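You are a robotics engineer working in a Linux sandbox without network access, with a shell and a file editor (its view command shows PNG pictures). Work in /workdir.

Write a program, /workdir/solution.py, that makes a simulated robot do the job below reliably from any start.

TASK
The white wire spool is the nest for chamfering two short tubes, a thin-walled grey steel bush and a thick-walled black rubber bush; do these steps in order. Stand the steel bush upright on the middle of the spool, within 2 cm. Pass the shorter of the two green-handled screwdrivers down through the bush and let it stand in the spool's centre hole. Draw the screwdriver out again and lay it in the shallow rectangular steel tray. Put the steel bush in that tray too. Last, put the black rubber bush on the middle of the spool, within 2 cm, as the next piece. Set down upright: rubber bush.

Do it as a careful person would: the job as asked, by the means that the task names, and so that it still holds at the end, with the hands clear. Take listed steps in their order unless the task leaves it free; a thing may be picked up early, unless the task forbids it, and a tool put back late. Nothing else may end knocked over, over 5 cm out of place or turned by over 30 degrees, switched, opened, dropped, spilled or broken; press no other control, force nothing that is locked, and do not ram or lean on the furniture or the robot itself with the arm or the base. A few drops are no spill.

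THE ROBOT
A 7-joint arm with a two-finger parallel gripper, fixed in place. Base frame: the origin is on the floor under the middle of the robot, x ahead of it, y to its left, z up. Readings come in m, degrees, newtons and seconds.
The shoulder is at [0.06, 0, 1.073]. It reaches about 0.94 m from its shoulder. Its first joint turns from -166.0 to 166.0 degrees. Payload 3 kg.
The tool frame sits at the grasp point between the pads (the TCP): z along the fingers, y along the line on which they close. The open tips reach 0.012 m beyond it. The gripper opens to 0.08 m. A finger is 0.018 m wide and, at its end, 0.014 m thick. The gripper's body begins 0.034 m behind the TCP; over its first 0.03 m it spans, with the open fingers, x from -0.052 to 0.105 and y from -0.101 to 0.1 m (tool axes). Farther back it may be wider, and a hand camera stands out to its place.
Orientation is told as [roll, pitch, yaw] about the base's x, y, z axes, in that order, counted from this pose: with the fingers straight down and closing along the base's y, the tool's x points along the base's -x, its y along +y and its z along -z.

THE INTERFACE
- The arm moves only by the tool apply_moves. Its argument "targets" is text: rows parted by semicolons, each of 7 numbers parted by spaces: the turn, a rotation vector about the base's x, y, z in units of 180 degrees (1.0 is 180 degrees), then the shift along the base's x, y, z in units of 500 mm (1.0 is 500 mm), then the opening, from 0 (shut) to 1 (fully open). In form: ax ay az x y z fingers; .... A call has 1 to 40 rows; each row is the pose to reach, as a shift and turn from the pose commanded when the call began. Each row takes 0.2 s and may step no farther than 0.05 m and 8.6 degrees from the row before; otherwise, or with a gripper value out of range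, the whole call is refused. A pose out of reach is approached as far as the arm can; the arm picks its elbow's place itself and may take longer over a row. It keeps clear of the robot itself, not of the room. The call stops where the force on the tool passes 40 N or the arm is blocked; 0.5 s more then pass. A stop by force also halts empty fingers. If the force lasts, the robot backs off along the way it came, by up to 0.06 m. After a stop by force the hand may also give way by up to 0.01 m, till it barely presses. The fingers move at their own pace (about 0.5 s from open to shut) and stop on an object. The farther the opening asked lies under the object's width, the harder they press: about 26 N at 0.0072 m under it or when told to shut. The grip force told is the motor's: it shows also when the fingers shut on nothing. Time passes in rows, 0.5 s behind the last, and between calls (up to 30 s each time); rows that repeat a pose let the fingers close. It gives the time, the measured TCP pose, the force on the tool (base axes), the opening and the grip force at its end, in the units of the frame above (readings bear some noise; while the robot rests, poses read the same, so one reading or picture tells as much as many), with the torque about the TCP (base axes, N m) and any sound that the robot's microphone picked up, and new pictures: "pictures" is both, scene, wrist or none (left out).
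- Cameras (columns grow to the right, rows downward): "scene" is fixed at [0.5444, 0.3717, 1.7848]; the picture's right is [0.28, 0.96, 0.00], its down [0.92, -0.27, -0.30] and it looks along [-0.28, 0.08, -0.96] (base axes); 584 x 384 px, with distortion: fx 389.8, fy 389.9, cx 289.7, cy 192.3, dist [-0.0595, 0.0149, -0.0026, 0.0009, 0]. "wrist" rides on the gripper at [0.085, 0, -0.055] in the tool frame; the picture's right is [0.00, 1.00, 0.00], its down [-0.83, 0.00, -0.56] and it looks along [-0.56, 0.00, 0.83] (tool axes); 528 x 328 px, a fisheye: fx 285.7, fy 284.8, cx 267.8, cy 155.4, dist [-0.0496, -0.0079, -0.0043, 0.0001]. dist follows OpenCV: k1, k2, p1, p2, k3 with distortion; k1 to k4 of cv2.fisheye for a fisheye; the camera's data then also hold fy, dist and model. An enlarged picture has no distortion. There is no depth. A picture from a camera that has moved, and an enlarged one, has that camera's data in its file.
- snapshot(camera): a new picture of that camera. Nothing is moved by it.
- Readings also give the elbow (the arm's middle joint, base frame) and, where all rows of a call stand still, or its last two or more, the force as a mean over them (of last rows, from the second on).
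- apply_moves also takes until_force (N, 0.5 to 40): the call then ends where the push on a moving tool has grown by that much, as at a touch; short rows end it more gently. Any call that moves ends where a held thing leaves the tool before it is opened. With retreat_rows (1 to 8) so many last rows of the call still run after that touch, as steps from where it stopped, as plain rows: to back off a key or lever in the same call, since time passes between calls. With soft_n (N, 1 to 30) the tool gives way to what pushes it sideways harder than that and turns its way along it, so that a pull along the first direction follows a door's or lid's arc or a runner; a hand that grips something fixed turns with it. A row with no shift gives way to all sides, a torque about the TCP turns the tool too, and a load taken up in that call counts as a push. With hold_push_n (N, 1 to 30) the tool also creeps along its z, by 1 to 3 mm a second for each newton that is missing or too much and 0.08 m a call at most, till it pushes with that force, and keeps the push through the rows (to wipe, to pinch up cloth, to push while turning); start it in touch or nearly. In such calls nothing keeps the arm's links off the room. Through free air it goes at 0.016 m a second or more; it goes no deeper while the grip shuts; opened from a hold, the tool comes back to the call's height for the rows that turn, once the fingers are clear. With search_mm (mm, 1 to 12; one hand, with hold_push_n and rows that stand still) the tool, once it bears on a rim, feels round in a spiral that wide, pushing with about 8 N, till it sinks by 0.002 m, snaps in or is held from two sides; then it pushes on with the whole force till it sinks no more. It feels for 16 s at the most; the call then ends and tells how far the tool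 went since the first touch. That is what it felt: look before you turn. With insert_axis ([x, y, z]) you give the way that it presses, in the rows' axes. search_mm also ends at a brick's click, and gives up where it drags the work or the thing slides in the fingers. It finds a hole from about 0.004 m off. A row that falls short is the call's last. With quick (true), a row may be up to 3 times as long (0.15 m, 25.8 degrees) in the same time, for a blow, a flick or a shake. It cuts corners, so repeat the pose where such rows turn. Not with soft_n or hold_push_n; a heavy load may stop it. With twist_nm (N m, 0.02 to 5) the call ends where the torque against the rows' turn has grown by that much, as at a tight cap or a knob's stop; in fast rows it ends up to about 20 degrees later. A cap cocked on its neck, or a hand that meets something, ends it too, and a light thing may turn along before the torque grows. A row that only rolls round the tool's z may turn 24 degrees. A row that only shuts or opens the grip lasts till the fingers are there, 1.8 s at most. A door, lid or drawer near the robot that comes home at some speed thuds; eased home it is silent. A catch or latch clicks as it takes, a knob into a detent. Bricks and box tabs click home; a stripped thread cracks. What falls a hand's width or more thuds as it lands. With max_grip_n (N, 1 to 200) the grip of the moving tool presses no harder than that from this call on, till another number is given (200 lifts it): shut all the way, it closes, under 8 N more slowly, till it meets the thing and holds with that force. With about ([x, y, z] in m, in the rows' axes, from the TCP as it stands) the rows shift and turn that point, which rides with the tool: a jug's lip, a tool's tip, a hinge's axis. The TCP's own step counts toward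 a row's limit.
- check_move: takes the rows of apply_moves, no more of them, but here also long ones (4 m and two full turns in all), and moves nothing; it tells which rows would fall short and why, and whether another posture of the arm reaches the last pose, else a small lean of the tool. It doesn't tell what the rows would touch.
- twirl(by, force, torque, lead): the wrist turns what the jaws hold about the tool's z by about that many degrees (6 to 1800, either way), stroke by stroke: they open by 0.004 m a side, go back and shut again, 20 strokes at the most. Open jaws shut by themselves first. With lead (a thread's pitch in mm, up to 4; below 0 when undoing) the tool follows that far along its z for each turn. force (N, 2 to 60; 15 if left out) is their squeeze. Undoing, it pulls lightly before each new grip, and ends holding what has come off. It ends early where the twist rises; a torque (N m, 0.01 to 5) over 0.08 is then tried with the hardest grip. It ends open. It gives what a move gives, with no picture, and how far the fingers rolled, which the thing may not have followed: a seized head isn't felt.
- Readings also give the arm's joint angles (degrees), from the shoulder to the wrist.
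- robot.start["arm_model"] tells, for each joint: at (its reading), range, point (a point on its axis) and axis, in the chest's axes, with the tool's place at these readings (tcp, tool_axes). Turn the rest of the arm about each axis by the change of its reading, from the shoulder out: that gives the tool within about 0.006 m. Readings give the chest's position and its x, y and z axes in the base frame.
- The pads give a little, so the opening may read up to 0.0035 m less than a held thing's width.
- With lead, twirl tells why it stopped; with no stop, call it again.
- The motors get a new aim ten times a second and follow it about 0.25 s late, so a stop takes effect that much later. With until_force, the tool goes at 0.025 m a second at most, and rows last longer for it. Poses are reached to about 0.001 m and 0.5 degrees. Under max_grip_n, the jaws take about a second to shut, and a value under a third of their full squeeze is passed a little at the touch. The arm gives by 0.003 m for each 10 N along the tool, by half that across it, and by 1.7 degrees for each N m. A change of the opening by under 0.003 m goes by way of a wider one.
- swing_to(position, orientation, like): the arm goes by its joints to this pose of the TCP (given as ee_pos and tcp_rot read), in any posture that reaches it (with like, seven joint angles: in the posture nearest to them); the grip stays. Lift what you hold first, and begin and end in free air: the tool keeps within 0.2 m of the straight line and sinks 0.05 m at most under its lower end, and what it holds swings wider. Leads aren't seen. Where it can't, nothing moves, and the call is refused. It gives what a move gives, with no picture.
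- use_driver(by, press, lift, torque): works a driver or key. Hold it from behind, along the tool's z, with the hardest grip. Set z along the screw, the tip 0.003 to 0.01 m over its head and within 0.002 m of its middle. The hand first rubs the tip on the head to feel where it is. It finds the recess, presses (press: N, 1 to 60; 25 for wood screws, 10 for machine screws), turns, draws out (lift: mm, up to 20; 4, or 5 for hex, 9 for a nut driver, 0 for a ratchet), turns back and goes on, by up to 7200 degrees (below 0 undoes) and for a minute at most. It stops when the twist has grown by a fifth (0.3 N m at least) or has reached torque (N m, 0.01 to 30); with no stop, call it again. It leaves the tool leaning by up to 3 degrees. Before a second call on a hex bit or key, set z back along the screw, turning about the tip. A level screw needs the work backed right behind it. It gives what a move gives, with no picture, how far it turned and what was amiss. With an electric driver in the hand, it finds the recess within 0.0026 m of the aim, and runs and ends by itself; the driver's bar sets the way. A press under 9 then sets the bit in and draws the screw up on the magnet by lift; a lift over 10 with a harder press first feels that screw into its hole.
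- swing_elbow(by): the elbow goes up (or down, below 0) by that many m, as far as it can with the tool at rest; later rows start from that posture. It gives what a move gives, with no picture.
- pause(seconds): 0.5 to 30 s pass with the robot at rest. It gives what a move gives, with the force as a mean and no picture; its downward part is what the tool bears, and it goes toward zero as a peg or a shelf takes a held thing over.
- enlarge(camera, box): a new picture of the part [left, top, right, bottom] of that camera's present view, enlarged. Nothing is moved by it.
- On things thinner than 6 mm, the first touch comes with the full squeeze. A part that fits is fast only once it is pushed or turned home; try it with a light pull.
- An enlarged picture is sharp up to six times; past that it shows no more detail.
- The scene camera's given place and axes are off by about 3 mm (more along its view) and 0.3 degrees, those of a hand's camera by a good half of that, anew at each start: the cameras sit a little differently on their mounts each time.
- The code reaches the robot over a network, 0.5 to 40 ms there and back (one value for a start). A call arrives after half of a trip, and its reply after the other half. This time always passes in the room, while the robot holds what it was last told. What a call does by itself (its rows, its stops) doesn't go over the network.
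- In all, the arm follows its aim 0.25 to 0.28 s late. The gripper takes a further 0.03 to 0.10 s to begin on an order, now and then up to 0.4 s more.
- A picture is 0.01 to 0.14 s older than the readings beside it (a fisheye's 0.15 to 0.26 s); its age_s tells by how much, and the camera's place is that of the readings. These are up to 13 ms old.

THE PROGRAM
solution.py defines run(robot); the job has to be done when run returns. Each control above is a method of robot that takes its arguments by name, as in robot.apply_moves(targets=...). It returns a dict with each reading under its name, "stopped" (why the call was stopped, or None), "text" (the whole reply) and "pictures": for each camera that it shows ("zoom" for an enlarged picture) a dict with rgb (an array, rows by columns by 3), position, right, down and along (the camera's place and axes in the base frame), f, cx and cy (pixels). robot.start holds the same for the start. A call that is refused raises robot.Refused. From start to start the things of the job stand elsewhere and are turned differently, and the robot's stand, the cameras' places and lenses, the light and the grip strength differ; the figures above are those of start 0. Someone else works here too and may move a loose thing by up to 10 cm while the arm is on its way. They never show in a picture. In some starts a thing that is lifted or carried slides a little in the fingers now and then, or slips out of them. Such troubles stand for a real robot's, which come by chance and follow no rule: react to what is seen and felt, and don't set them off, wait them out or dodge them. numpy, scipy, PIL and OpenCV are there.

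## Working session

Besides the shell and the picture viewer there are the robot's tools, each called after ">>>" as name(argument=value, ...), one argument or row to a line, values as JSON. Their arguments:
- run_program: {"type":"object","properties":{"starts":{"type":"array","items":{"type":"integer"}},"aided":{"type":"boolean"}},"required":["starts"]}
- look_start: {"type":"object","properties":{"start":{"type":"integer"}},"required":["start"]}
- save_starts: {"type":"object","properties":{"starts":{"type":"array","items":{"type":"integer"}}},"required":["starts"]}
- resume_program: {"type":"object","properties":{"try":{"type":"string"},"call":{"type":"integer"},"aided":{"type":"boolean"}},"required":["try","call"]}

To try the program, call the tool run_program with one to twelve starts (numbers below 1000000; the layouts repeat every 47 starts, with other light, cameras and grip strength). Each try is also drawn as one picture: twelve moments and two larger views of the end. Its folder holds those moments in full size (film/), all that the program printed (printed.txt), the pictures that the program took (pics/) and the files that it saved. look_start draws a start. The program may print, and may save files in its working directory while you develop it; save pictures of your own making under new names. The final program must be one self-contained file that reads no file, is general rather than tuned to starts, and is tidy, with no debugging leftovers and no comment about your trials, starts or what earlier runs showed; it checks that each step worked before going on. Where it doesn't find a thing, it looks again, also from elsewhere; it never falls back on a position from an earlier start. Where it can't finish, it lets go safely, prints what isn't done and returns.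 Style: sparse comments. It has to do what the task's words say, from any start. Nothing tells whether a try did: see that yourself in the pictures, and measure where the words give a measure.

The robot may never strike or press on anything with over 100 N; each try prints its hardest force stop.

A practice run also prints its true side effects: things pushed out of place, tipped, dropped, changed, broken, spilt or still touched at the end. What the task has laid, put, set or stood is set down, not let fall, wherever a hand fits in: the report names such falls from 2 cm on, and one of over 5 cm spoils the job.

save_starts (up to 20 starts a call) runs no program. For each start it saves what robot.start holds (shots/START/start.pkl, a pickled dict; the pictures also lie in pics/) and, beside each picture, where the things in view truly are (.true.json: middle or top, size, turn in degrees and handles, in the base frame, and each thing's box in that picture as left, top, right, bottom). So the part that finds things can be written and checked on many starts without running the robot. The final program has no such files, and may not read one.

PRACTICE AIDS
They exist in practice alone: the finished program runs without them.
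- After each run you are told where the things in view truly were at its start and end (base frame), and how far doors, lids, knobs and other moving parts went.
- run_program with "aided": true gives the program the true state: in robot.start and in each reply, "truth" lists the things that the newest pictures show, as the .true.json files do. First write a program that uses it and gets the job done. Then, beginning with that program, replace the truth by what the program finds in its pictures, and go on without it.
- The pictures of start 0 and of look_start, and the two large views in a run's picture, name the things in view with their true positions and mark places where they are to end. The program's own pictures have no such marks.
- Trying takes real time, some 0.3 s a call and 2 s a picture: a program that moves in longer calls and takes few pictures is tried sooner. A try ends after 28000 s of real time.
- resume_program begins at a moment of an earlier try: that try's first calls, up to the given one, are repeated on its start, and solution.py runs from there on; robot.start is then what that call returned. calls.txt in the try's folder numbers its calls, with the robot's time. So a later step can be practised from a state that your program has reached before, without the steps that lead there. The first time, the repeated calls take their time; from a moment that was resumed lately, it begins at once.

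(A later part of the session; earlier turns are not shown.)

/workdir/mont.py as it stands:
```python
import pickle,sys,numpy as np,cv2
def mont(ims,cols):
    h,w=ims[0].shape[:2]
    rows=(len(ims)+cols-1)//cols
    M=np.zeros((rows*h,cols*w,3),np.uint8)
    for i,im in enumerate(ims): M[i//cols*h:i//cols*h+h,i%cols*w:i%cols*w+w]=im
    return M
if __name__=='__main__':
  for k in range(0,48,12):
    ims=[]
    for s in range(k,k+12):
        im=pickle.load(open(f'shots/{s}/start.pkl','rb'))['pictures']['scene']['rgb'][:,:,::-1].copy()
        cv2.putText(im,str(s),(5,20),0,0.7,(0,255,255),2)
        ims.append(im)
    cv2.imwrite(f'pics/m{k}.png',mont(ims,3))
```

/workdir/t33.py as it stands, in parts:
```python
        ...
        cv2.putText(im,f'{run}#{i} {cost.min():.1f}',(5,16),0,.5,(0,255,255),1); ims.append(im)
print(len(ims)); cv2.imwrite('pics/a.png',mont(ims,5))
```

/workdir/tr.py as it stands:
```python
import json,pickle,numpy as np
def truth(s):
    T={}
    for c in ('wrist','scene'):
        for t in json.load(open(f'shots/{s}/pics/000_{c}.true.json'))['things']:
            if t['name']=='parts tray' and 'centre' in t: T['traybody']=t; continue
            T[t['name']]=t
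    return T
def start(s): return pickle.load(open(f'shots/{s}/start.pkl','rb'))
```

>>> run_program(
  starts=[8,38,12,13,14,16,19,20,21,22,23,26],
  aided=true,
)

```text
start 8: the program ran to its end; ended at 248 s after 192 calls; force stops 0; side effects: none; picture: runs/017_start8/film.png
truly, at the start (base frame, m): steel bush middle [0.246, 0.666, 0.77], turned -42.0 degrees; winding wire spool middle [0.282, 0.493, 0.787], turned -150.0 degrees; short screwdriver middle [0.012, 0.583, 0.77], turned -18.0 degrees; parts tray top [0.522, 0.457, 0.764], turned 40.0 degrees; hard rubber bush middle [0.575, 0.322, 0.773], turned -51.0 degrees; winding wire middle [0.325, 0.595, 0.776]
truly, at the end (base frame, m): steel bush middle [0.521, 0.404, 0.774], turned -123.0 degrees; winding wire spool middle [0.282, 0.493, 0.787], turned -150.0 degrees; short screwdriver middle [0.525, 0.456, 0.774], turned 40.0 degrees; parts tray top [0.522, 0.457, 0.764], turned 40.0 degrees; hard rubber bush middle [0.283, 0.493, 0.828], turned -1.0 degrees; parts tray middle [0.522, 0.457, 0.772], turned 40.0 degrees; plastic tub middle [0.714, 0.417, 0.803], turned 135.0 degrees; winding wire middle [0.325, 0.595, 0.776]; slot insulating paper middle [0.68, 0.663, 0.76], its own corners [[0.723, 0.685, 0.76], [0.65, 0.7, 0.76], [0.637, 0.642, 0.76], [0.711, 0.626, 0.76]], 100% lying open; leather wallet middle [0.771, 0.612, 0.774], turned 121.0 degrees; finned motor housing middle [0.655, 0.818, 0.827], turned 135.0 degrees
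truly, parts that move: combination pliers handle turns from 0 (shut) to 32 (open) degrees: 0 at the start, 0 to 0 on the way, 0 at the end; tare key slides from 0 (shut) to 2 (open) mm: -0 at the start, -0 to -0 on the way, -0 at the end
the steel bush slipped out of the fingers; trying again

start 38: the program ran to its end; ended at 240 s after 181 calls; force stops 0; side effects: none; picture: runs/017_start38/film.png
truly, at the start (base frame, m): steel bush middle [0.268, 0.429, 0.77], turned 19.0 degrees; winding wire spool middle [0.413, 0.313, 0.787], turned -56.0 degrees; short screwdriver middle [0.275, 0.538, 0.77], turned -143.0 degrees; parts tray top [0.496, 0.501, 0.764], turned -139.0 degrees; hard rubber bush middle [0.576, 0.264, 0.773], turned -45.0 degrees; winding wire middle [0.337, 0.377, 0.774]; parts tray middle [0.496, 0.501, 0.772], turned -139.0 degrees
truly, at the end (base frame, m): steel bush middle [0.526, 0.468, 0.774], turned -46.0 degrees; winding wire spool middle [0.413, 0.313, 0.787], turned -56.0 degrees; short screwdriver middle [0.5, 0.508, 0.774], turned 42.0 degrees; parts tray top [0.496, 0.501, 0.764], turned -139.0 degrees; hard rubber bush middle [0.415, 0.313, 0.828], turned -30.0 degrees; parts tray middle [0.496, 0.501, 0.772], turned -139.0 degrees; plastic tub middle [0.714, 0.417, 0.803], turned 135.0 degrees; winding wire middle [0.337, 0.377, 0.774]; slot insulating paper middle [0.68, 0.663, 0.76], its own corners [[0.723, 0.685, 0.76], [0.65, 0.7, 0.76], [0.637, 0.642, 0.76], [0.711, 0.626, 0.76]], 100% lying open; leather wallet middle [0.771, 0.612, 0.774], turned 121.0 degrees; finned motor housing middle [0.655, 0.818, 0.827], turned 135.0 degrees
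truly, parts that move: combination pliers handle turns from 0 (shut) to 32 (open) degrees: 0 at the start, 0 to 0 on the way, 0 at the end

start 12: the program ran to its end; ended at 285 s after 224 calls; force stops 0; side effects: none; picture: runs/017_start12/film.png
truly, at the start (base frame, m): steel bush middle [0.247, 0.579, 0.77], turned -50.0 degrees; winding wire spool middle [0.32, 0.424, 0.787], turned 1.0 degrees; short screwdriver middle [0.211, 0.677, 0.77], turned -24.0 degrees; parts tray top [0.602, 0.58, 0.764], turned -35.0 degrees; hard rubber bush middle [0.544, 0.381, 0.773], turned -120.0 degrees; winding wire middle [0.239, 0.357, 0.757]
truly, at the end (base frame, m): steel bush middle [0.61, 0.53, 0.774], turned 132.0 degrees; winding wire spool middle [0.32, 0.424, 0.787], turned 1.0 degrees; short screwdriver middle [0.558, 0.589, 0.774], turned -10.0 degrees; parts tray top [0.602, 0.58, 0.764], turned -35.0 degrees; hard rubber bush middle [0.319, 0.422, 0.828], turned -91.0 degrees; parts tray middle [0.602, 0.58, 0.772], turned -35.0 degrees; plastic tub middle [0.75, 0.453, 0.803], turned 135.0 degrees; slot insulating paper middle [0.716, 0.699, 0.76], its own corners [[0.758, 0.72, 0.76], [0.685, 0.736, 0.76], [0.673, 0.677, 0.76], [0.746, 0.662, 0.76]], 100% lying open; leather wallet middle [0.806, 0.647, 0.774], turned 121.0 degrees; finned motor housing middle [0.691, 0.853, 0.827], turned 135.0 degrees; burnt fan stator middle [0.976, 0.594, 0.837], turned 155.0 degrees; burnt fan bottom cover middle [0.976, 0.594, 0.778], turned 155.0 degrees; rewound fan stator middle [0.955, 0.318, 0.837], turned -155.0 degrees
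truly, parts that move: combination pliers handle turns from 0 (shut) to 32 (open) degrees: 0 at the start, 0 to 0 on the way, 0 at the end
the steel bush slipped out of the fingers; trying again

start 13: the program ran to its end; ended at 238 s after 173 calls; force stops 0; side effects: none; picture: runs/017_start13/film.png
truly, at the start (base frame, m): steel bush middle [0.589, 0.284, 0.77], turned -113.0 degrees; winding wire spool middle [0.52, 0.089, 0.788], turned 54.0 degrees; short screwdriver middle [0.499, 0.358, 0.77], turned 173.0 degrees; parts tray top [0.864, 0.122, 0.764], turned 90.0 degrees; hard rubber bush middle [0.512, -0.122, 0.773], turned -125.0 degrees; winding wire middle [0.561, 0.063, 0.766]
truly, at the end (base frame, m): steel bush middle [0.83, 0.087, 0.774], turned -70.0 degrees; winding wire spool middle [0.52, 0.089, 0.788], turned 54.0 degrees; short screwdriver middle [0.865, 0.097, 0.774], turned -65.0 degrees; parts tray top [0.864, 0.122, 0.764], turned 90.0 degrees; hard rubber bush middle [0.52, 0.091, 0.829], turned -95.0 degrees; parts tray middle [0.864, 0.122, 0.772], turned 90.0 degrees; slot insulating paper middle [1.0, 0.038, 0.76], its own corners [[1.046, 0.023, 0.76], [1.005, 0.086, 0.76], [0.954, 0.053, 0.76], [0.995, -0.009, 0.76]], 100% lying open; plastic tub middle [0.85, -0.16, 0.803], turned 90.0 degrees; winding wire middle [0.561, 0.063, 0.766]; finned motor housing middle [1.092, 0.165, 0.827], turned 90.0 degrees; leather wallet middle [1.028, -0.062, 0.774], turned 76.0 degrees; thin screwdriver middle [0.971, 0.326, 0.766], turned -143.0 degrees; hexagonal pot middle [0.993, 0.415, 0.78], turned 96.0 degrees
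truly, parts that move: combination pliers handle turns from 0 (shut) to 32 (open) degrees: 0 at the start, 0 to 0 on the way, 0 at the end

start 14: the program ran to its end; ended at 232 s after 172 calls; force stops 0; side effects: none; picture: runs/017_start14/film.png
truly, at the start (base frame, m): steel bush middle [0.583, 0.46, 0.77], turned 169.0 degrees; winding wire spool middle [0.589, 0.23, 0.788], turned 116.0 degrees; short screwdriver middle [0.46, 0.459, 0.77], turned -54.0 degrees; parts tray top [0.771, 0.046, 0.764], turned 89.0 degrees; hard rubber bush middle [0.582, 0.069, 0.773], turned -132.0 degrees; winding wire middle [0.649, 0.249, 0.766]
truly, at the end (base frame, m): steel bush middle [0.81, 0.005, 0.774], turned 49.0 degrees; winding wire spool middle [0.589, 0.23, 0.788], turned 116.0 degrees; short screwdriver middle [0.772, 0.044, 0.774], turned -116.0 degrees; parts tray top [0.771, 0.046, 0.764], turned 89.0 degrees; hard rubber bush middle [0.588, 0.232, 0.829], turned -119.0 degrees; parts tray middle [0.771, 0.046, 0.772], turned 89.0 degrees; slot insulating paper middle [0.95, -0.012, 0.76], its own corners [[0.996, -0.027, 0.76], [0.955, 0.036, 0.76], [0.904, 0.003, 0.76], [0.945, -0.06, 0.76]], 100% lying open; plastic tub middle [0.8, -0.21, 0.803], turned 90.0 degrees; leather wallet middle [0.978, -0.112, 0.774], turned 76.0 degrees; finned motor housing middle [1.042, 0.115, 0.827], turned 90.0 degrees; winding wire middle [0.649, 0.249, 0.766]; thin screwdriver middle [0.921, 0.276, 0.766], turned -143.0 degrees; burnt fan stator middle [1.06, -0.27, 0.837], turned 110.0 degrees; burnt fan bottom cover middle [1.06, -0.27, 0.778], turned 110.0 degrees; hexagonal pot middle [0.943, 0.365, 0.78], turned 96.0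 degrees
truly, parts that move: combination pliers handle turns from 0 (shut) to 32 (open) degrees: 0 at the start, 0 to 0 on the way, 0 at the end; tare key slides from 0 (shut) to 2 (open) mm: -0 at the start, -0 to -0 on the way, -0 at the end

start 16: the program ran to its end; ended at 240 s after 179 calls; force stops 0; side effects: none; picture: runs/017_start16/film.png
truly, at the start (base frame, m): steel bush middle [0.421, 0.318, 0.77], turned 148.0 degrees; winding wire spool middle [0.585, 0.337, 0.788], turned 116.0 degrees; short screwdriver middle [0.474, 0.564, 0.77], turned 168.0 degrees; parts tray top [0.76, 0.057, 0.764], turned -170.0 degrees; hard rubber bush middle [0.55, 0.082, 0.773], turned -24.0 degrees; winding wire middle [0.618, 0.365, 0.767]
truly, at the end (base frame, m): steel bush middle [0.756, 0.088, 0.774], turned 85.0 degrees; winding wire spool middle [0.585, 0.337, 0.788], turned 117.0 degrees; short screwdriver middle [0.793, 0.034, 0.774], turned -14.0 degrees; parts tray top [0.76, 0.057, 0.764], turned -170.0 degrees; hard rubber bush middle [0.584, 0.34, 0.829], turned -12.0 degrees; parts tray middle [0.76, 0.057, 0.772], turned -170.0 degrees; plastic tub middle [0.8, -0.11, 0.803], turned 90.0 degrees; slot insulating paper middle [0.95, 0.088, 0.76], its own corners [[0.996, 0.073, 0.76], [0.955, 0.136, 0.76], [0.904, 0.103, 0.76], [0.945, 0.041, 0.76]], 100% lying open; leather wallet middle [0.978, -0.012, 0.774], turned 76.0 degrees; finned motor housing middle [1.042, 0.215, 0.827], turned 90.0 degrees; winding wire middle [0.618, 0.366, 0.767]; thin screwdriver middle [0.921, 0.376, 0.766], turned -143.0 degrees; burnt fan stator middle [1.06, -0.17, 0.837], turned 110.0 degrees; burnt fan bottom cover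 middle [1.06, -0.17, 0.778], turned 110.0 degrees
truly, parts that move: combination pliers handle turns from 0 (shut) to 32 (open) degrees: 0 at the start, 0 to 0 on the way, 0 at the end; tare key slides from 0 (shut) to 2 (open) mm: -0 at the start, -0 to -0 on the way, -0 at the end

start 19: the program ran to its end; ended at 278 s after 199 calls; force stops 0; side effects: none; picture: runs/017_start19/film.png
truly, at the start (base frame, m): steel bush middle [0.509, 0.52, 0.77], turned -43.0 degrees; winding wire spool middle [0.207, 0.647, 0.787], turned 169.0 degrees; short screwdriver middle [0.31, 0.523, 0.77], turned -50.0 degrees; parts tray top [0.598, 0.684, 0.764], turned 137.0 degrees; hard rubber bush middle [0.495, 0.284, 0.773], turned -36.0 degrees
truly, at the end (base frame, m): steel bush middle [0.576, 0.706, 0.774], turned 80.0 degrees; winding wire spool middle [0.207, 0.647, 0.787], turned 169.0 degrees; short screwdriver middle [0.618, 0.664, 0.774], turned 8.0 degrees; parts tray top [0.598, 0.684, 0.764], turned 137.0 degrees; hard rubber bush middle [0.208, 0.647, 0.828], turned 6.0 degrees; parts tray middle [0.598, 0.684, 0.772], turned 137.0 degrees; winding wire middle [0.336, 0.693, 0.775]; slot insulating paper middle [0.751, 0.734, 0.76], its own corners [[0.794, 0.756, 0.76], [0.72, 0.771, 0.76], [0.708, 0.712, 0.76], [0.781, 0.697, 0.76]], 100% lying open; finned motor housing middle [0.726, 0.888, 0.827], turned 135.0 degrees; thin screwdriver middle [0.527, 0.917, 0.766], turned -98.0 degrees; plastic tub middle [0.785, 0.488, 0.803], turned 135.0 degrees; leather wallet middle [0.842, 0.683, 0.774], turned 121.0 degrees; hexagonal pot middle [0.479, 0.996, 0.78], turned 141.0 degrees; combination pliers handle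 middle [0.362, 1.009, 0.767], turned to 0.0 degrees (shut 0.0, open 32.0); combination pliers middle [0.345, 1.0, 0.767], turned -99.0 degrees
truly, parts that move: combination pliers handle turns from 0 (shut) to 32 (open) degrees: 0 at the start, 0 to 0 on the way, 0 at the end

start 20: the program ran to its end; ended at 261 s after 194 calls; force stops 0; side effects: none; picture: runs/017_start20/film.png
truly, at the start (base frame, m): steel bush middle [0.277, 0.697, 0.77], turned 155.0 degrees; winding wire spool middle [0.378, 0.422, 0.787], turned -155.0 degrees; short screwdriver middle [0.157, 0.619, 0.77], turned -94.0 degrees; parts tray top [0.596, 0.647, 0.764], turned -65.0 degrees; hard rubber bush middle [0.368, 0.564, 0.773], turned 102.0 degrees; winding wire middle [0.438, 0.52, 0.776]
truly, at the end (base frame, m): steel bush middle [0.627, 0.582, 0.774], turned 7.0 degrees; winding wire spool middle [0.378, 0.422, 0.787], turned -155.0 degrees; short screwdriver middle [0.584, 0.67, 0.774], turned 65.0 degrees; parts tray top [0.596, 0.647, 0.764], turned -65.0 degrees; hard rubber bush middle [0.379, 0.421, 0.828], turned 86.0 degrees; parts tray middle [0.596, 0.647, 0.772], turned -65.0 degrees; winding wire middle [0.438, 0.52, 0.776]; plastic tub middle [0.785, 0.488, 0.803], turned 135.0 degrees; slot insulating paper middle [0.751, 0.734, 0.76], its own corners [[0.794, 0.756, 0.76], [0.72, 0.771, 0.76], [0.708, 0.712, 0.76], [0.781, 0.697, 0.76]], 100% lying open; leather wallet middle [0.842, 0.683, 0.774], turned 121.0 degrees; finned motor housing middle [0.726, 0.888, 0.827], turned 135.0 degrees
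truly, parts that move: combination pliers handle turns from 0 (shut) to 32 (open) degrees: 0 at the start, 0 to 0 on the way, 0 at the end; tare key slides from 0 (shut) to 2 (open) mm: -0 at the start, -0 to -0 on the way, -0 at the end

start 21: the program ran to its end; ended at 237 s after 188 calls; force stops 0; side effects: none; picture: runs/017_start21/film.png
truly, at the start (base frame, m): steel bush middle [0.263, 0.519, 0.77], turned 145.0 degrees; winding wire spool middle [0.382, 0.538, 0.789], turned 131.0 degrees; short screwdriver middle [0.144, 0.723, 0.77], turned 7.0 degrees; parts tray top [0.53, 0.672, 0.764], turned 135.0 degrees; hard rubber bush middle [0.276, 0.457, 0.773], turned -94.0 degrees
truly, at the end (base frame, m): steel bush middle [0.504, 0.696, 0.774], turned 35.0 degrees; winding wire spool middle [0.382, 0.538, 0.789], turned 131.0 degrees; short screwdriver middle [0.549, 0.653, 0.774], turned 5.0 degrees; parts tray top [0.53, 0.672, 0.764], turned 135.0 degrees; hard rubber bush middle [0.381, 0.538, 0.829], turned -110.0 degrees; parts tray middle [0.53, 0.672, 0.772], turned 135.0 degrees; winding wire middle [0.391, 0.566, 0.768]; plastic tub middle [0.714, 0.559, 0.803], turned 135.0 degrees; slot insulating paper middle [0.68, 0.805, 0.76], its own corners [[0.723, 0.826, 0.76], [0.65, 0.842, 0.76], [0.637, 0.783, 0.76], [0.711, 0.768, 0.76]], 100% lying open; leather wallet middle [0.771, 0.753, 0.774], turned 121.0 degrees; finned motor housing middle [0.655, 0.959, 0.827], turned 135.0 degrees; thin screwdriver middle [0.456, 0.988, 0.766], turned -98.0 degrees
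truly, parts that move: combination pliers handle turns from 0 (shut) to 32 (open) degrees: 0 at the start, 0 to 0 on the way, 0 at the end

start 22: the program ran to its end; ended at 305 s after 255 calls; force stops 0; side effects: none; picture: runs/017_start22/film.png
truly, at the start (base frame, m): steel bush middle [0.137, 0.573, 0.77], turned 95.0 degrees; winding wire spool middle [0.312, 0.509, 0.788], turned 66.0 degrees; short screwdriver middle [0.076, 0.542, 0.77], turned -37.0 degrees; parts tray top [0.499, 0.62, 0.764], turned -48.0 degrees; hard rubber bush middle [0.363, 0.328, 0.773], turned 4.0 degrees; winding wire middle [0.35, 0.498, 0.765]; parts tray middle [0.499, 0.62, 0.772], turned -48.0 degrees; plastic tub middle [0.643, 0.488, 0.803], turned 135.0 degrees
truly, at the end (base frame, m): steel bush middle [0.497, 0.573, 0.774], turned -172.0 degrees; winding wire spool middle [0.312, 0.509, 0.788], turned 66.0 degrees; short screwdriver middle [0.503, 0.629, 0.774], turned -22.0 degrees; parts tray top [0.499, 0.62, 0.764], turned -48.0 degrees; hard rubber bush middle [0.312, 0.51, 0.829], turned 33.0 degrees; parts tray middle [0.499, 0.62, 0.772], turned -48.0 degrees; plastic tub middle [0.643, 0.488, 0.803], turned 135.0 degrees; winding wire middle [0.35, 0.498, 0.765]; slot insulating paper middle [0.609, 0.734, 0.76], its own corners [[0.652, 0.756, 0.76], [0.579, 0.771, 0.76], [0.567, 0.712, 0.76], [0.64, 0.697, 0.76]], 100% lying open; leather wallet middle [0.7, 0.683, 0.774], turned 121.0 degrees; finned motor housing middle [0.585, 0.888, 0.827], turned 135.0 degrees; burnt fan stator middle [0.87, 0.629, 0.837], turned 155.0 degrees; burnt fan bottom cover middle [0.87, 0.629, 0.778], turned 155.0 degrees; thin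 screwdriver middle [0.385, 0.917, 0.766], turned -98.0 degrees
truly, parts that move: combination pliers handle turns from 0 (shut) to 32 (open) degrees: 0 at the start, 0 to 0 on the way, 0 at the end
the steel bush slipped out of the fingers; trying again

start 23: the program ran to its end; ended at 28 s after 246 calls; force stops 0; side effects: none; picture: runs/017_start23/film.png
truly, at the start (base frame, m): steel bush middle [0.247, 0.513, 0.77], turned -57.0 degrees; winding wire spool middle [0.079, 0.629, 0.787], turned -171.0 degrees; short screwdriver middle [-0.003, 0.747, 0.77], turned -160.0 degrees; parts tray top [0.429, 0.661, 0.764], turned 173.0 degrees; hard rubber bush middle [0.332, 0.395, 0.773], turned -105.0 degrees
truly, at the end (base frame, m): steel bush middle [0.247, 0.513, 0.77], turned -57.0 degrees; winding wire spool middle [0.079, 0.629, 0.787], turned -171.0 degrees; short screwdriver middle [-0.003, 0.747, 0.77], turned -160.0 degrees; parts tray top [0.429, 0.661, 0.764], turned 173.0 degrees; hard rubber bush middle [0.332, 0.395, 0.773], turned -105.0 degrees
the arm found no way there; trying again
the arm found no way there; trying again
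the arm found no way there; trying again
the arm found no way there; trying again
the arm found no way there; trying again
the arm found no way there; trying again
the arm found no way there; trying again
the arm found no way there; trying again
the arm found no way there; trying again
the arm found no way there; trying again
Giving up: the arm found no way there.
Not done: stand the steel bush on the spool.
Not done: stand the screwdriver in the spool.
Not done: lay the screwdriver in the tray.
Not done: put the steel bush in the tray.
Not done: stand the rubber bush on the spool.

start 26: the program ran to its end; ended at 317 s after 249 calls; force stops 0; side effects: none; picture: runs/017_start26/film.png
truly, at the start (base frame, m): steel bush middle [0.205, 0.583, 0.77], turned 134.0 degrees; winding wire spool middle [0.293, 0.453, 0.787], turned -34.0 degrees; short screwdriver middle [0.09, 0.716, 0.77], turned -30.0 degrees; parts tray top [0.482, 0.647, 0.764], turned -4.0 degrees; hard rubber bush middle [0.637, 0.333, 0.773], turned -82.0 degrees; plastic tub middle [0.714, 0.488, 0.803], turned 135.0 degrees; winding wire middle [0.188, 0.445, 0.76]
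truly, at the end (base frame, m): steel bush middle [0.512, 0.608, 0.774], turned 50.0 degrees; winding wire spool middle [0.293, 0.453, 0.787], turned -34.0 degrees; short screwdriver middle [0.48, 0.649, 0.774], turned 22.0 degrees; parts tray top [0.482, 0.647, 0.764], turned -4.0 degrees; hard rubber bush middle [0.293, 0.453, 0.828], turned -40.0 degrees; parts tray middle [0.482, 0.647, 0.772], turned -4.0 degrees; slot insulating paper middle [0.68, 0.734, 0.76], its own corners [[0.723, 0.756, 0.76], [0.65, 0.771, 0.76], [0.637, 0.712, 0.76], [0.711, 0.697, 0.76]], 100% lying open; plastic tub middle [0.714, 0.488, 0.803], turned 135.0 degrees; finned motor housing middle [0.655, 0.888, 0.827], turned 135.0 degrees; leather wallet middle [0.771, 0.683, 0.774], turned 121.0 degrees; thin screwdriver middle [0.456, 0.917, 0.766], turned -98.0 degrees; winding wire middle [0.188, 0.445, 0.76]; hexagonal pot middle [0.409, 0.996, 0.78], turned 141.0 degrees
truly, parts that move: combination pliers handle turns from 0 (shut) to 32 (open) degrees: 0 at the start, 0 to 0 on the way, 0 at the end; tare key slides from 0 (shut) to 2 (open) mm: -0 at the start, -0 to -0 on the way, -0 at the end
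the steel bush slipped out of the fingers; trying again
```

```bash
cd /workdir; head -c 5000 runs/017_start23/log.txt | cut -c1-330; head -30 runs/017_start23/calls.txt | cut -c1-220
```

```text
   0.0     find_spool ['0.97', '0.17', '-0.07']
   0.0   find spool #-1 True [0.081 0.63  0.815]  [2.1 1.1] tilt 0 [0.76, 0.815]
   0.0     find_tray ['1.02', '0.39', '0.37']
   0.0   find tray #-1 True [0.43  0.662 0.785] [-0.99  0.11  0.  ] [1.3 1.4] tilt None None
   0.0     lying 1.00 [0.034 0.761 0.77 ]
   0.0   find driver #-1 True [0.034 0.761 0.77 ] [-0.94 -0.35  0.  ] [1.3 0.8 0. ] tilt 0 [0.76, 0.78]
   0.0     bush #0 0.63 rubber up [0.334 0.397 0.773]
   0.0     bush #1 0.67 steel up [0.249 0.516 0.77 ]
   0.0   survey ['spool', 'tray', 'steel', 'rubber', 'driver'] missing [] [('spool', array([2.1, 1.1])), ('tray', array([1.3, 1.4])), ('steel', array([2.4, 2.7, 0. ])), ('rubber', array([2. , 2.5, 0. ])), ('driver', array([1.3, 0.8, 0. ]))]
   0.0 look spool (9s)
   0.0    CHECK would fall short: row 5, 6, 7, 8, 9, 10, 11, 12, 13, 14, 15, 16, 17, 18, 19 (row 5: the arm would meet the robot's body; short by 0.021 m and 3.0 degrees; another posture of the arm reaches the last pose)
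   0.0    CHECK would fall short: row 5, 6, 7, 8, 9, 10, 11, 12, 13, 14, 15, 16, 17, 18, 19, 20 (row 5: the arm would meet the robot's body; short by 0.019 m and 3.0 degrees; another posture of the arm reaches the last pose)
   0.0    CHECK would fall short: row 5, 6, 7, 8, 9, 10, 11, 12, 13, 14, 15, 16, 17, 18, 19, 20 (row 5: the arm would meet the robot's body; short by 0.019 m and 3.0 degrees; another posture of the arm reaches the last pose)
   0.0    CHECK would fall short: row 5, 6, 7, 8, 9, 10, 11, 12, 13, 14, 15, 16, 17, 18, 19, 20 (row 5: the arm would meet the robot's body; short by 0.01 m and 1.0 degrees; another posture of the arm reaches the last pose)
   0.0    CHECK would fall short: row 4, 5, 6, 7, 8, 9, 10, 11, 12, 13, 14, 15, 16, 17, 18, 19, 20, 21 (row 4: the arm would meet the robot's body; short by 0.01 m and 2.0 degrees; another posture of the arm reaches the last pose)
   0.0    CHECK would fall short: row 5, 6, 7, 8, 9, 10, 11, 12, 13, 14, 15, 16, 17, 18, 19 (row 5: the arm would meet the robot's body; short by 0.021 m and 4.0 degrees; another posture of the arm reaches the last pose)
   0.0    CHECK would fall short: row 4, 5, 6, 7, 8, 9, 10, 11, 12, 13, 14, 15, 16, 17, 18, 19, 20 (row 4: the arm would meet the robot's body; short by 0.009 m and 2.0 degrees; another posture of the arm reaches the last pose)
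   0.0    CHECK would fall short: row 5, 7, 10, 11, 12, 13, 14, 15, 16, 17, 18, 19, 20, 21 (row 5: the arm would meet the robot's body; short by 0.019 m and 3.0 degrees; another posture of the arm reaches the last pose)
   0.0    CHECK would fall short: row 5, 9, 10, 11, 12, 13, 14, 15, 16, 17, 18, 19, 20, 21 (row 5: the arm would meet the robot's body; short by 0.021 m and 4.0 degrees; another posture of the arm reaches the last pose)
   0.0    CHECK would fall short: row 5, 6, 7, 8, 9, 10, 11, 12, 13, 14, 15, 16, 17, 18, 19 (row 5: the arm would meet the robot's body; short by 0.021 m and 4.0 degrees; another posture of the arm reaches the last pose)
   4.4 recover the arm found no way there (39s)
   6.2 look spool (40s)
   6.2    CHECK would fall short: row 4, 5, 6, 7, 8, 9, 10, 11, 12, 13, 14, 15, 16, 17, 18, 19, 20 (row 4: the arm would meet the robot's body; short by 0.009 m and 1.0 degrees; another posture of the arm reaches the last pose)
   6.2    CHECK would fall short: row 5, 7, 8, 9, 10, 11, 12, 13, 14, 15, 16, 17, 18, 19, 20, 21 (row 5: the arm would meet the robot's body; short by 0.021 m and 3.0 degrees; another posture of the arm reaches the last pose)
   6.2    CHECK would fall short: row 4, 5, 6, 7, 8, 9, 10, 11, 12, 13, 14, 15, 16, 17, 18, 19, 20, 21 (row 4: the arm would meet the robot's body; short by 0.01 m and 2.0 degrees; another posture of the arm reaches the last pose)
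   6.2    CHECK would fall short: row 4, 5, 6, 7, 8, 9, 10, 11, 12, 13, 14, 15, 16, 17, 18, 19, 20, 21 (row 4: the arm would meet the robot's body; short by 0.01 m and 2.0 degrees; another posture of the arm reaches the last pose)
   6.2    CHECK would fall short: row 4, 6, 7, 8, 9, 10, 11, 12, 13, 14, 15, 16, 17, 18, 19, 20, 21, 22 (row 4: the arm would meet the robot's body; short by 0.009 m and 1.0 degrees; another posture of the arm reaches the last pose)
   6.2    CHECK would fall short: row 4, 5, 6, 7, 8, 9, 10, 11, 12, 13, 14, 15, 16, 17, 18, 19, 20 (row 4: the arm would meet the robot's body; short by 0.011 m and 2.0 degrees; another posture of the arm reaches the last pose)
   6.2    CHECK would fall short: row 5, 7, 9, 10, 11, 12, 13, 14, 15, 16, 17, 18, 19, 20, 21, 22 (row 5: the arm would meet the robot's body; short by 0.021 m and 3.0 degrees; another posture of the arm reaches the last pose)
   6.2    CHECK would fall short: row 4, 5, 6, 7, 8, 9, 10, 11, 12, 13, 14, 15, 16, 17, 18, 19, 20, 21 (row 4: the arm would meet the robot's body; short by 0.02 m and 3.0 degrees; another posture of the arm reaches the last pose)
   6.2    CHECK would fall short: row 5, 6, 7, 8, 9, 10, 11, 12, 13, 14,
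1 2.7 s enlarge
2 3.1 s enlarge
3 3.6 s check_move
4 3.6 s check_move
5 3.6 s check_move
6 3.6 s check_move
7 3.6 s check_move
8 3.6 s check_move
9 3.7 s check_move
10 3.7 s check_move
11 3.7 s check_move
12 3.7 s check_move
13 4.4 s apply_moves
14 6.2 s apply_moves
15 6.3 s check_move
16 6.3 s check_move
17 6.3 s check_move
18 6.4 s check_move
19 6.4 s check_move
20 6.4 s check_move
21 6.4 s check_move
22 6.4 s check_move
23 6.4 s check_move
24 6.4 s check_move
25 7.2 s apply_moves
26 9.0 s apply_moves
27 9.1 s check_move
28 9.1 s check_move
29 9.1 s check_move
30 9.1 s check_move
```

View /workdir/runs/017_start23/film.png

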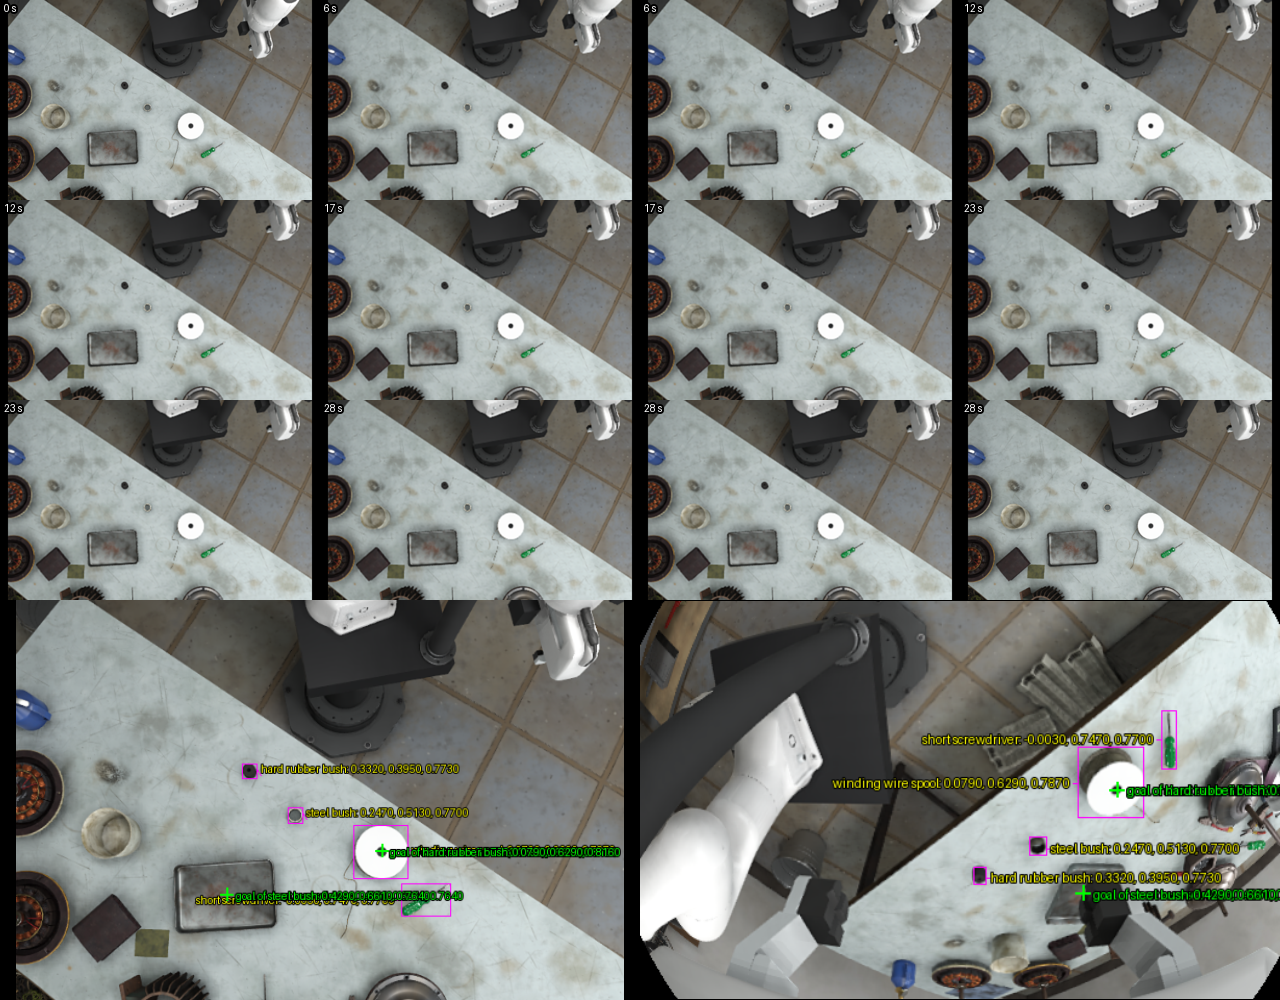

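```bash
cd /workdir && python - <<'E'
from lib import *
for s in range(60):
    st=start(s); c=st['pictures']['scene']['position']
    print(s,np.round(st['ee_pos'],2),np.round(st['tcp_rot']),np.round(st['joint angles']).astype(int),np.round(c,2),np.round(st['chest position'],2))
E
grep -n -i swing runs/017_start23/calls.txt | head -3; grep -c "meet the robot" runs/01[267]*/log.txt | grep -v ":0"; grep -c SWING runs/01[267]*/log.txt | grep -v ":0"
```

```text
0 [0.06 0.4  1.11] [0. 0. 0.] [ 72 -29  16 141   9  67  83] [0.54 0.37 1.78] [0.   0.   1.07]
1 [ 0.37 -0.07  1.11] [0. 0. 0.] [ -2 -44  -9 152  -6  72  -6] [0.71 0.37 1.79] [0.   0.   1.07]
2 [0.07 0.5  1.07] [0. 0. 0.] [ 68  -8  20 127   3  60  87] [0.26 0.66 1.83] [0.   0.   1.07]
3 [0.24 0.39 1.1 ] [0. 0. 0.] [ 65 -21   1 137   0  64  65] [0.41 0.06 1.85] [ 0.   -0.    1.07]
4 [-0.01  0.41  1.07] [0. 0. 0.] [ 58 -29  39 142  20  63  84] [0.54 0.82 1.77] [-0.    0.    1.07]
5 [-0.07  0.46  1.13] [0. 0. 0.] [ 63 -19  39 126  13  70  96] [0.57 0.57 1.81] [-0.    0.    1.07]
6 [0.43 0.21 1.12] [0. 0. 0.] [ 29 -24   1 136   0  67  30] [0.48 0.53 1.8 ] [-0.    0.    1.07]
7 [0.52 0.21 1.1 ] [0. 0. 0.] [ 25  -9   0 125   0  64  25] [0.54 0.67 1.79] [ 0.   -0.    1.07]
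8 [0.11 0.48 1.08] [0. 0. 0.] [ 73 -11  11 130   2  61  82] [0.41 0.63 1.79] [-0.    0.    1.07]
9 [0.28 0.39 1.12] [0. 0. 0.] [ 82 -20 -20 131  -7  68  66] [0.79 0.19 1.77] [ 0.   -0.    1.07]
10 [0.19 0.34 1.11] [0. 0. 0.] [ 68 -35   1 147   1  68  69] [0.11 0.67 1.8 ] [0.   0.   1.07]
11 [0.4  0.25 1.12] [0. 0. 0.] [ 36 -24   1 136   0  67  36] [0.23 0.61 1.75] [ 0.   -0.    1.07]
12 [0.37 0.24 1.1 ] [0. 0. 0.] [ 39 -30  -1 144  -1  66  38] [0.02 0.58 1.8 ] [-0.    0.    1.07]
13 [0.4  0.21 1.1 ] [0. 0. 0.] [ 31 -28   0 143   0  65  31] [ 0.57 -0.11  1.77] [-0.    0.    1.07]
14 [0.4  0.03 1.06] [0. 0. 0.] [  7 -37  -3 156  -2  61   6] [0.79 0.34 1.8 ] [-0.   -0.    1.07]
15 [-0.05  0.48  1.05] [0. 0. 0.] [ 51 -12  50 131  11  57  95] [0.35 0.76 1.8 ] [-0.    0.    1.07]
16 [0.38 0.26 1.03] [0. 0. 0.] [ 39 -20   0 147   0  53  39] [0.64 0.48 1.88] [0.   0.   1.07]
17 [-0.12  0.49  1.1 ] [0. 0. 0.] [ 65  -8  43 121   6  65 105] [0.27 0.44 1.86] [0.   0.   1.07]
18 [0.37 0.42 1.06] [0. 0. 0.] [ 54  -3   0 125   0  58  54] [0.06 0.57 1.79] [ 0.   -0.    1.07]
19 [0.28 0.4  1.13] [0. 0. 0.] [ 73 -19 -11 130  -4  69  64] [0.35 0.74 1.78] [-0.   -0.    1.07]
20 [0.19 0.37 1.07] [0. 0. 0.] [ 69 -27   1 146   1  61  70] [0.27 0.54 1.85] [-0.   -0.    1.07]
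21 [0.09 0.5  1.08] [0. 0. 0.] [ 71  -9  15 126   2  62  85] [0.3  0.43 1.82] [-0.   -0.    1.07]
22 [0.33 0.45 1.1 ] [0. 0. 0.] [ 59  -5   0 120   0  65  59] [0.1  0.78 1.76] [-0.    0.    1.07]
23 [-0.15  0.36  1.07] [0. 0. 0.] [ 57 -41  56 140  35  70  91] [0.22 0.66 1.89] [-0.    0.    1.07]
24 [0.02 0.44 1.08] [0. 0. 0.] [ 60 -22  33 137  13  62  85] [0.72 0.52 1.75] [ 0.   -0.    1.07]
25 [-0.07  0.48  1.11] [0. 0. 0.] [ 45 -19  55 123  17  69  92] [0.21 0.8  1.75] [-0.   -0.    1.07]
26 [0.45 0.31 1.07] [0. 0. 0.] [ 39  -8   0 128   0  60  39] [0.23 0.55 1.82] [-0.   -0.    1.07]
27 [0.24 0.34 1.06] [0. 0. 0.] [ 62 -29   1 148   0  60  62] [0.14 0.2  1.82] [-0.   -0.    1.07]
28 [0.39 0.2  1.11] [0. 0. 0.] [ 42 -30  -9 142  -5  68  35] [0.23 0.5  1.79] [0.   0.   1.07]
29 [0.25 0.4  1.05] [0. 0. 0.] [ 64 -16   1 139   0  57  65] [0.5  0.54 1.86] [ 0.   -0.    1.07]
30 [0.4  0.1  1.12] [0. 0. 0.] [ 15 -37   2 146   1  71  16] [0.12 0.57 1.78] [-0.   -0.    1.07]
31 [0.26 0.48 1.05] [0. 0. 0.] [ 66  -3   1 125   0  58  67] [0.37 0.48 1.78] [ 0.   -0.    1.07]
32 [-0.    0.54  1.03] [0. 0. 0.] [ 97   2   0 122   0  55  97] [0.36 0.34 1.8 ] [ 0.   -0.    1.07]
33 [0.33 0.36 1.11] [0. 0. 0.] [ 52 -19   1 133   0  66  53] [0.51 0.53 1.78] [-0.    0.    1.07]
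34 [0.36 0.28 1.07] [0. 0. 0.] [ 48 -24  -4 143  -2  61  45] [0.26 0.77 1.74] [-0.    0.    1.07]
35 [0.33 0.37 1.11] [0. 0. 0.] [ 53 -18   1 131   0  66  53] [0.49 0.35 1.84] [0.   0.   1.07]
36 [0.17 0.45 1.03] [0. 0. 0.] [ 75 -10   1 137   0  53  76] [0.43 0.63 1.79] [-0.    0.    1.07]
37 [0.33 0.45 1.06] [0. 0. 0.] [ 58  -3   0 124   0  59  59] [0.7  0.45 2.09] [-0.    0.    1.07]
38 [0.32 0.46 1.09] [0. 0. 0.] [ 58  -4   2 121   0  64  60] [0.62 0.53 1.7 ] [0.   0.   1.07]
39 [0.44 0.09 1.12] [0. 0. 0.] [ 12 -30   2 141   1  69  13] [-0.07  0.55  1.84] [-0.    0.    1.07]
40 [0.13 0.4  1.09] [0. 0. 0.] [ 78 -26   1 143   1  63  79] [0.59 0.55 1.73] [-0.   -0.    1.07]
41 [0.36 0.43 1.03] [0. 0. 0.] [ 54  -2   0 126   0  55  55] [0.78 0.15 1.81] [-0.   -0.    1.07]
42 [0.34 0.38 1.1 ] [0. 0. 0.] [ 53 -14   0 130   0  64  53] [0.72 0.34 1.82] [ 0.   -0.    1.07]
43 [0.12 0.47 1.03] [0. 0. 0.] [ 76 -10   6 137   1  53  81] [0.38 0.54 1.75] [ 0.   -0.    1.07]
44 [ 0.34 -0.15  1.13] [0. 0. 0.] [-10 -45 -14 148 -10  76 -18] [0.39 0.02 1.87] [-0.   -0.    1.07]
45 [0.31 0.37 1.1 ] [0. 0. 0.] [ 68 -19 -11 134  -4  64  59] [-0.02  0.63  1.79] [-0.    0.    1.07]
46 [0.11 0.45 1.04] [0. 0. 0.] [ 74 -14   9 139   3  55  81] [0.54 0.63 1.78] [-0.    0.    1.07]
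47 [0.38 0.28 1.08] [0. 0. 0.] [ 40 -22   1 140   0  62  41] [0.48 0.67 1.81] [0.   0.   1.07]
48 [ 0.34 -0.15  1.07] [0. 0. 0.] [-12 -44 -14 157 -11  66 -18] [0.8  0.25 1.81] [ 0.   -0.    1.07]
49 [0.16 0.4  1.09] [0. 0. 0.] [ 75 -25   1 141   0  64  76] [0.21 0.51 1.83] [ 0.   -0.    1.07]
50 [ 0.47 -0.08  1.03] [0. 0. 0.] [-10 -20  -1 146   0  54 -10] [0.31 0.41 1.83] [ 0.   -0.    1.07]
51 [0.18 0.39 1.13] [0. 0. 0.] [ 73 -26   1 136   0  70  73] [0.48 0.64 1.79] [0.   0.   1.07]
52 [0.01 0.41 1.09] [0. 0. 0.] [ 63 -30  30 141  16  66  83] [0.59 0.7  1.8 ] [ 0.   -0.    1.07]
53 [0.23 0.33 1.05] [0. 0. 0.] [ 62 -30   1 152   1  58  63] [0.47 0.58 1.79] [-0.    0.    1.07]
54 [0.46 0.11 1.04] [0. 0. 0.] [ 16 -20   0 146   0  55  15] [0.34 0.63 1.85] [-0.   -0.    1.07]
55 [0.13 0.4  1.06] [0. 0. 0.] [ 78 -25   2 146   1  58  79] [0.46 0.43 1.8 ] [ 0.   -0.    1.07]
56 [0.4  0.24 1.04] [0. 0. 0.] [ 35 -20   0 145   0  56  36] [0.44 0.25 1.8 ] [0.   0.   1.07]
57 [0.14 0.42 1.11] [0. 0. 0.] [ 78 -24   1 136   0  67  79] [0.56 0.76 1.77] [-0.   -0.    1.07]
58 [0.14 0.45 1.07] [0. 0. 0.] [ 78 -16   1 136   0  60  79] [0.25 0.77 1.74] [ 0.   -0.    1.07]
59 [0.03 0.49 1.1 ] [0. 0. 0.] [ 50 -14  41 126  10  65  86] [0.41 0.8  1.81] [ 0.   -0.    1.07]
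runs/017_start23/log.txt:110
```

```bash
cd /workdir && awk '{print $4}' runs/017_start23/calls.txt | sort | uniq -c; ls runs/017_start23 runs/017_start23/pics; python - <<'E'
from lib import *
ims=[]
for s in (23,4,5,15,17,25,52,32,10,27,44,13):
    im=start(s)['pictures']['scene']['rgb'][:,:,::-1].copy(); cv2.putText(im,str(s),(5,16),0,.6,(0,255,255),2); ims.append(cv2.resize(im,(530,350)))
cv2.imwrite('pics/a.png',mont(ims,3))
print(start(23).keys()); print(start(23)['text'][:3000])
E
```

```text
     24 apply_moves
    110 check_move
      2 enlarge
runs/017_start23:
calls.txt
film
film.png
log.pkl
log.txt
pics
printed.txt
solution.py

runs/017_start23/pics:
000_scene.json
000_scene.png
000_wrist.json
000_wrist.png
001_zoom.json
001_zoom.png
002_zoom.json
002_zoom.png
dict_keys(['stopped', 'text', 't', 'ee_pos', 'tcp_rot', 'force', 'ft_torque', 'gripper_width', 'gripper_force', 'joint angles', 'elbow', 'chest position', 'chest axes', 'pictures', 'arm_model'])
t: 0.0
ee_pos: [-0.1489, 0.3639, 1.0684]
tcp_rot: [0.0, 0.0, 0.0]
force: [0.1, 0.5, -0.7]
ft_torque: [-0.04, 0.0, 0.02]
gripper_width: 0.0799
gripper_force: 0.0
joint angles: [57.1, -40.9, 55.5, 139.9, 35.0, 70.1, 91.4]
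elbow: [-0.0937, -0.1073, 1.3414]
chest position: [-0.0001, 0.0001, 1.073]
chest axes: [[1.0, 0.0, 0.0], [0.0, 1.0, 0.0], [0.0, 0.0, 1.0]]
```

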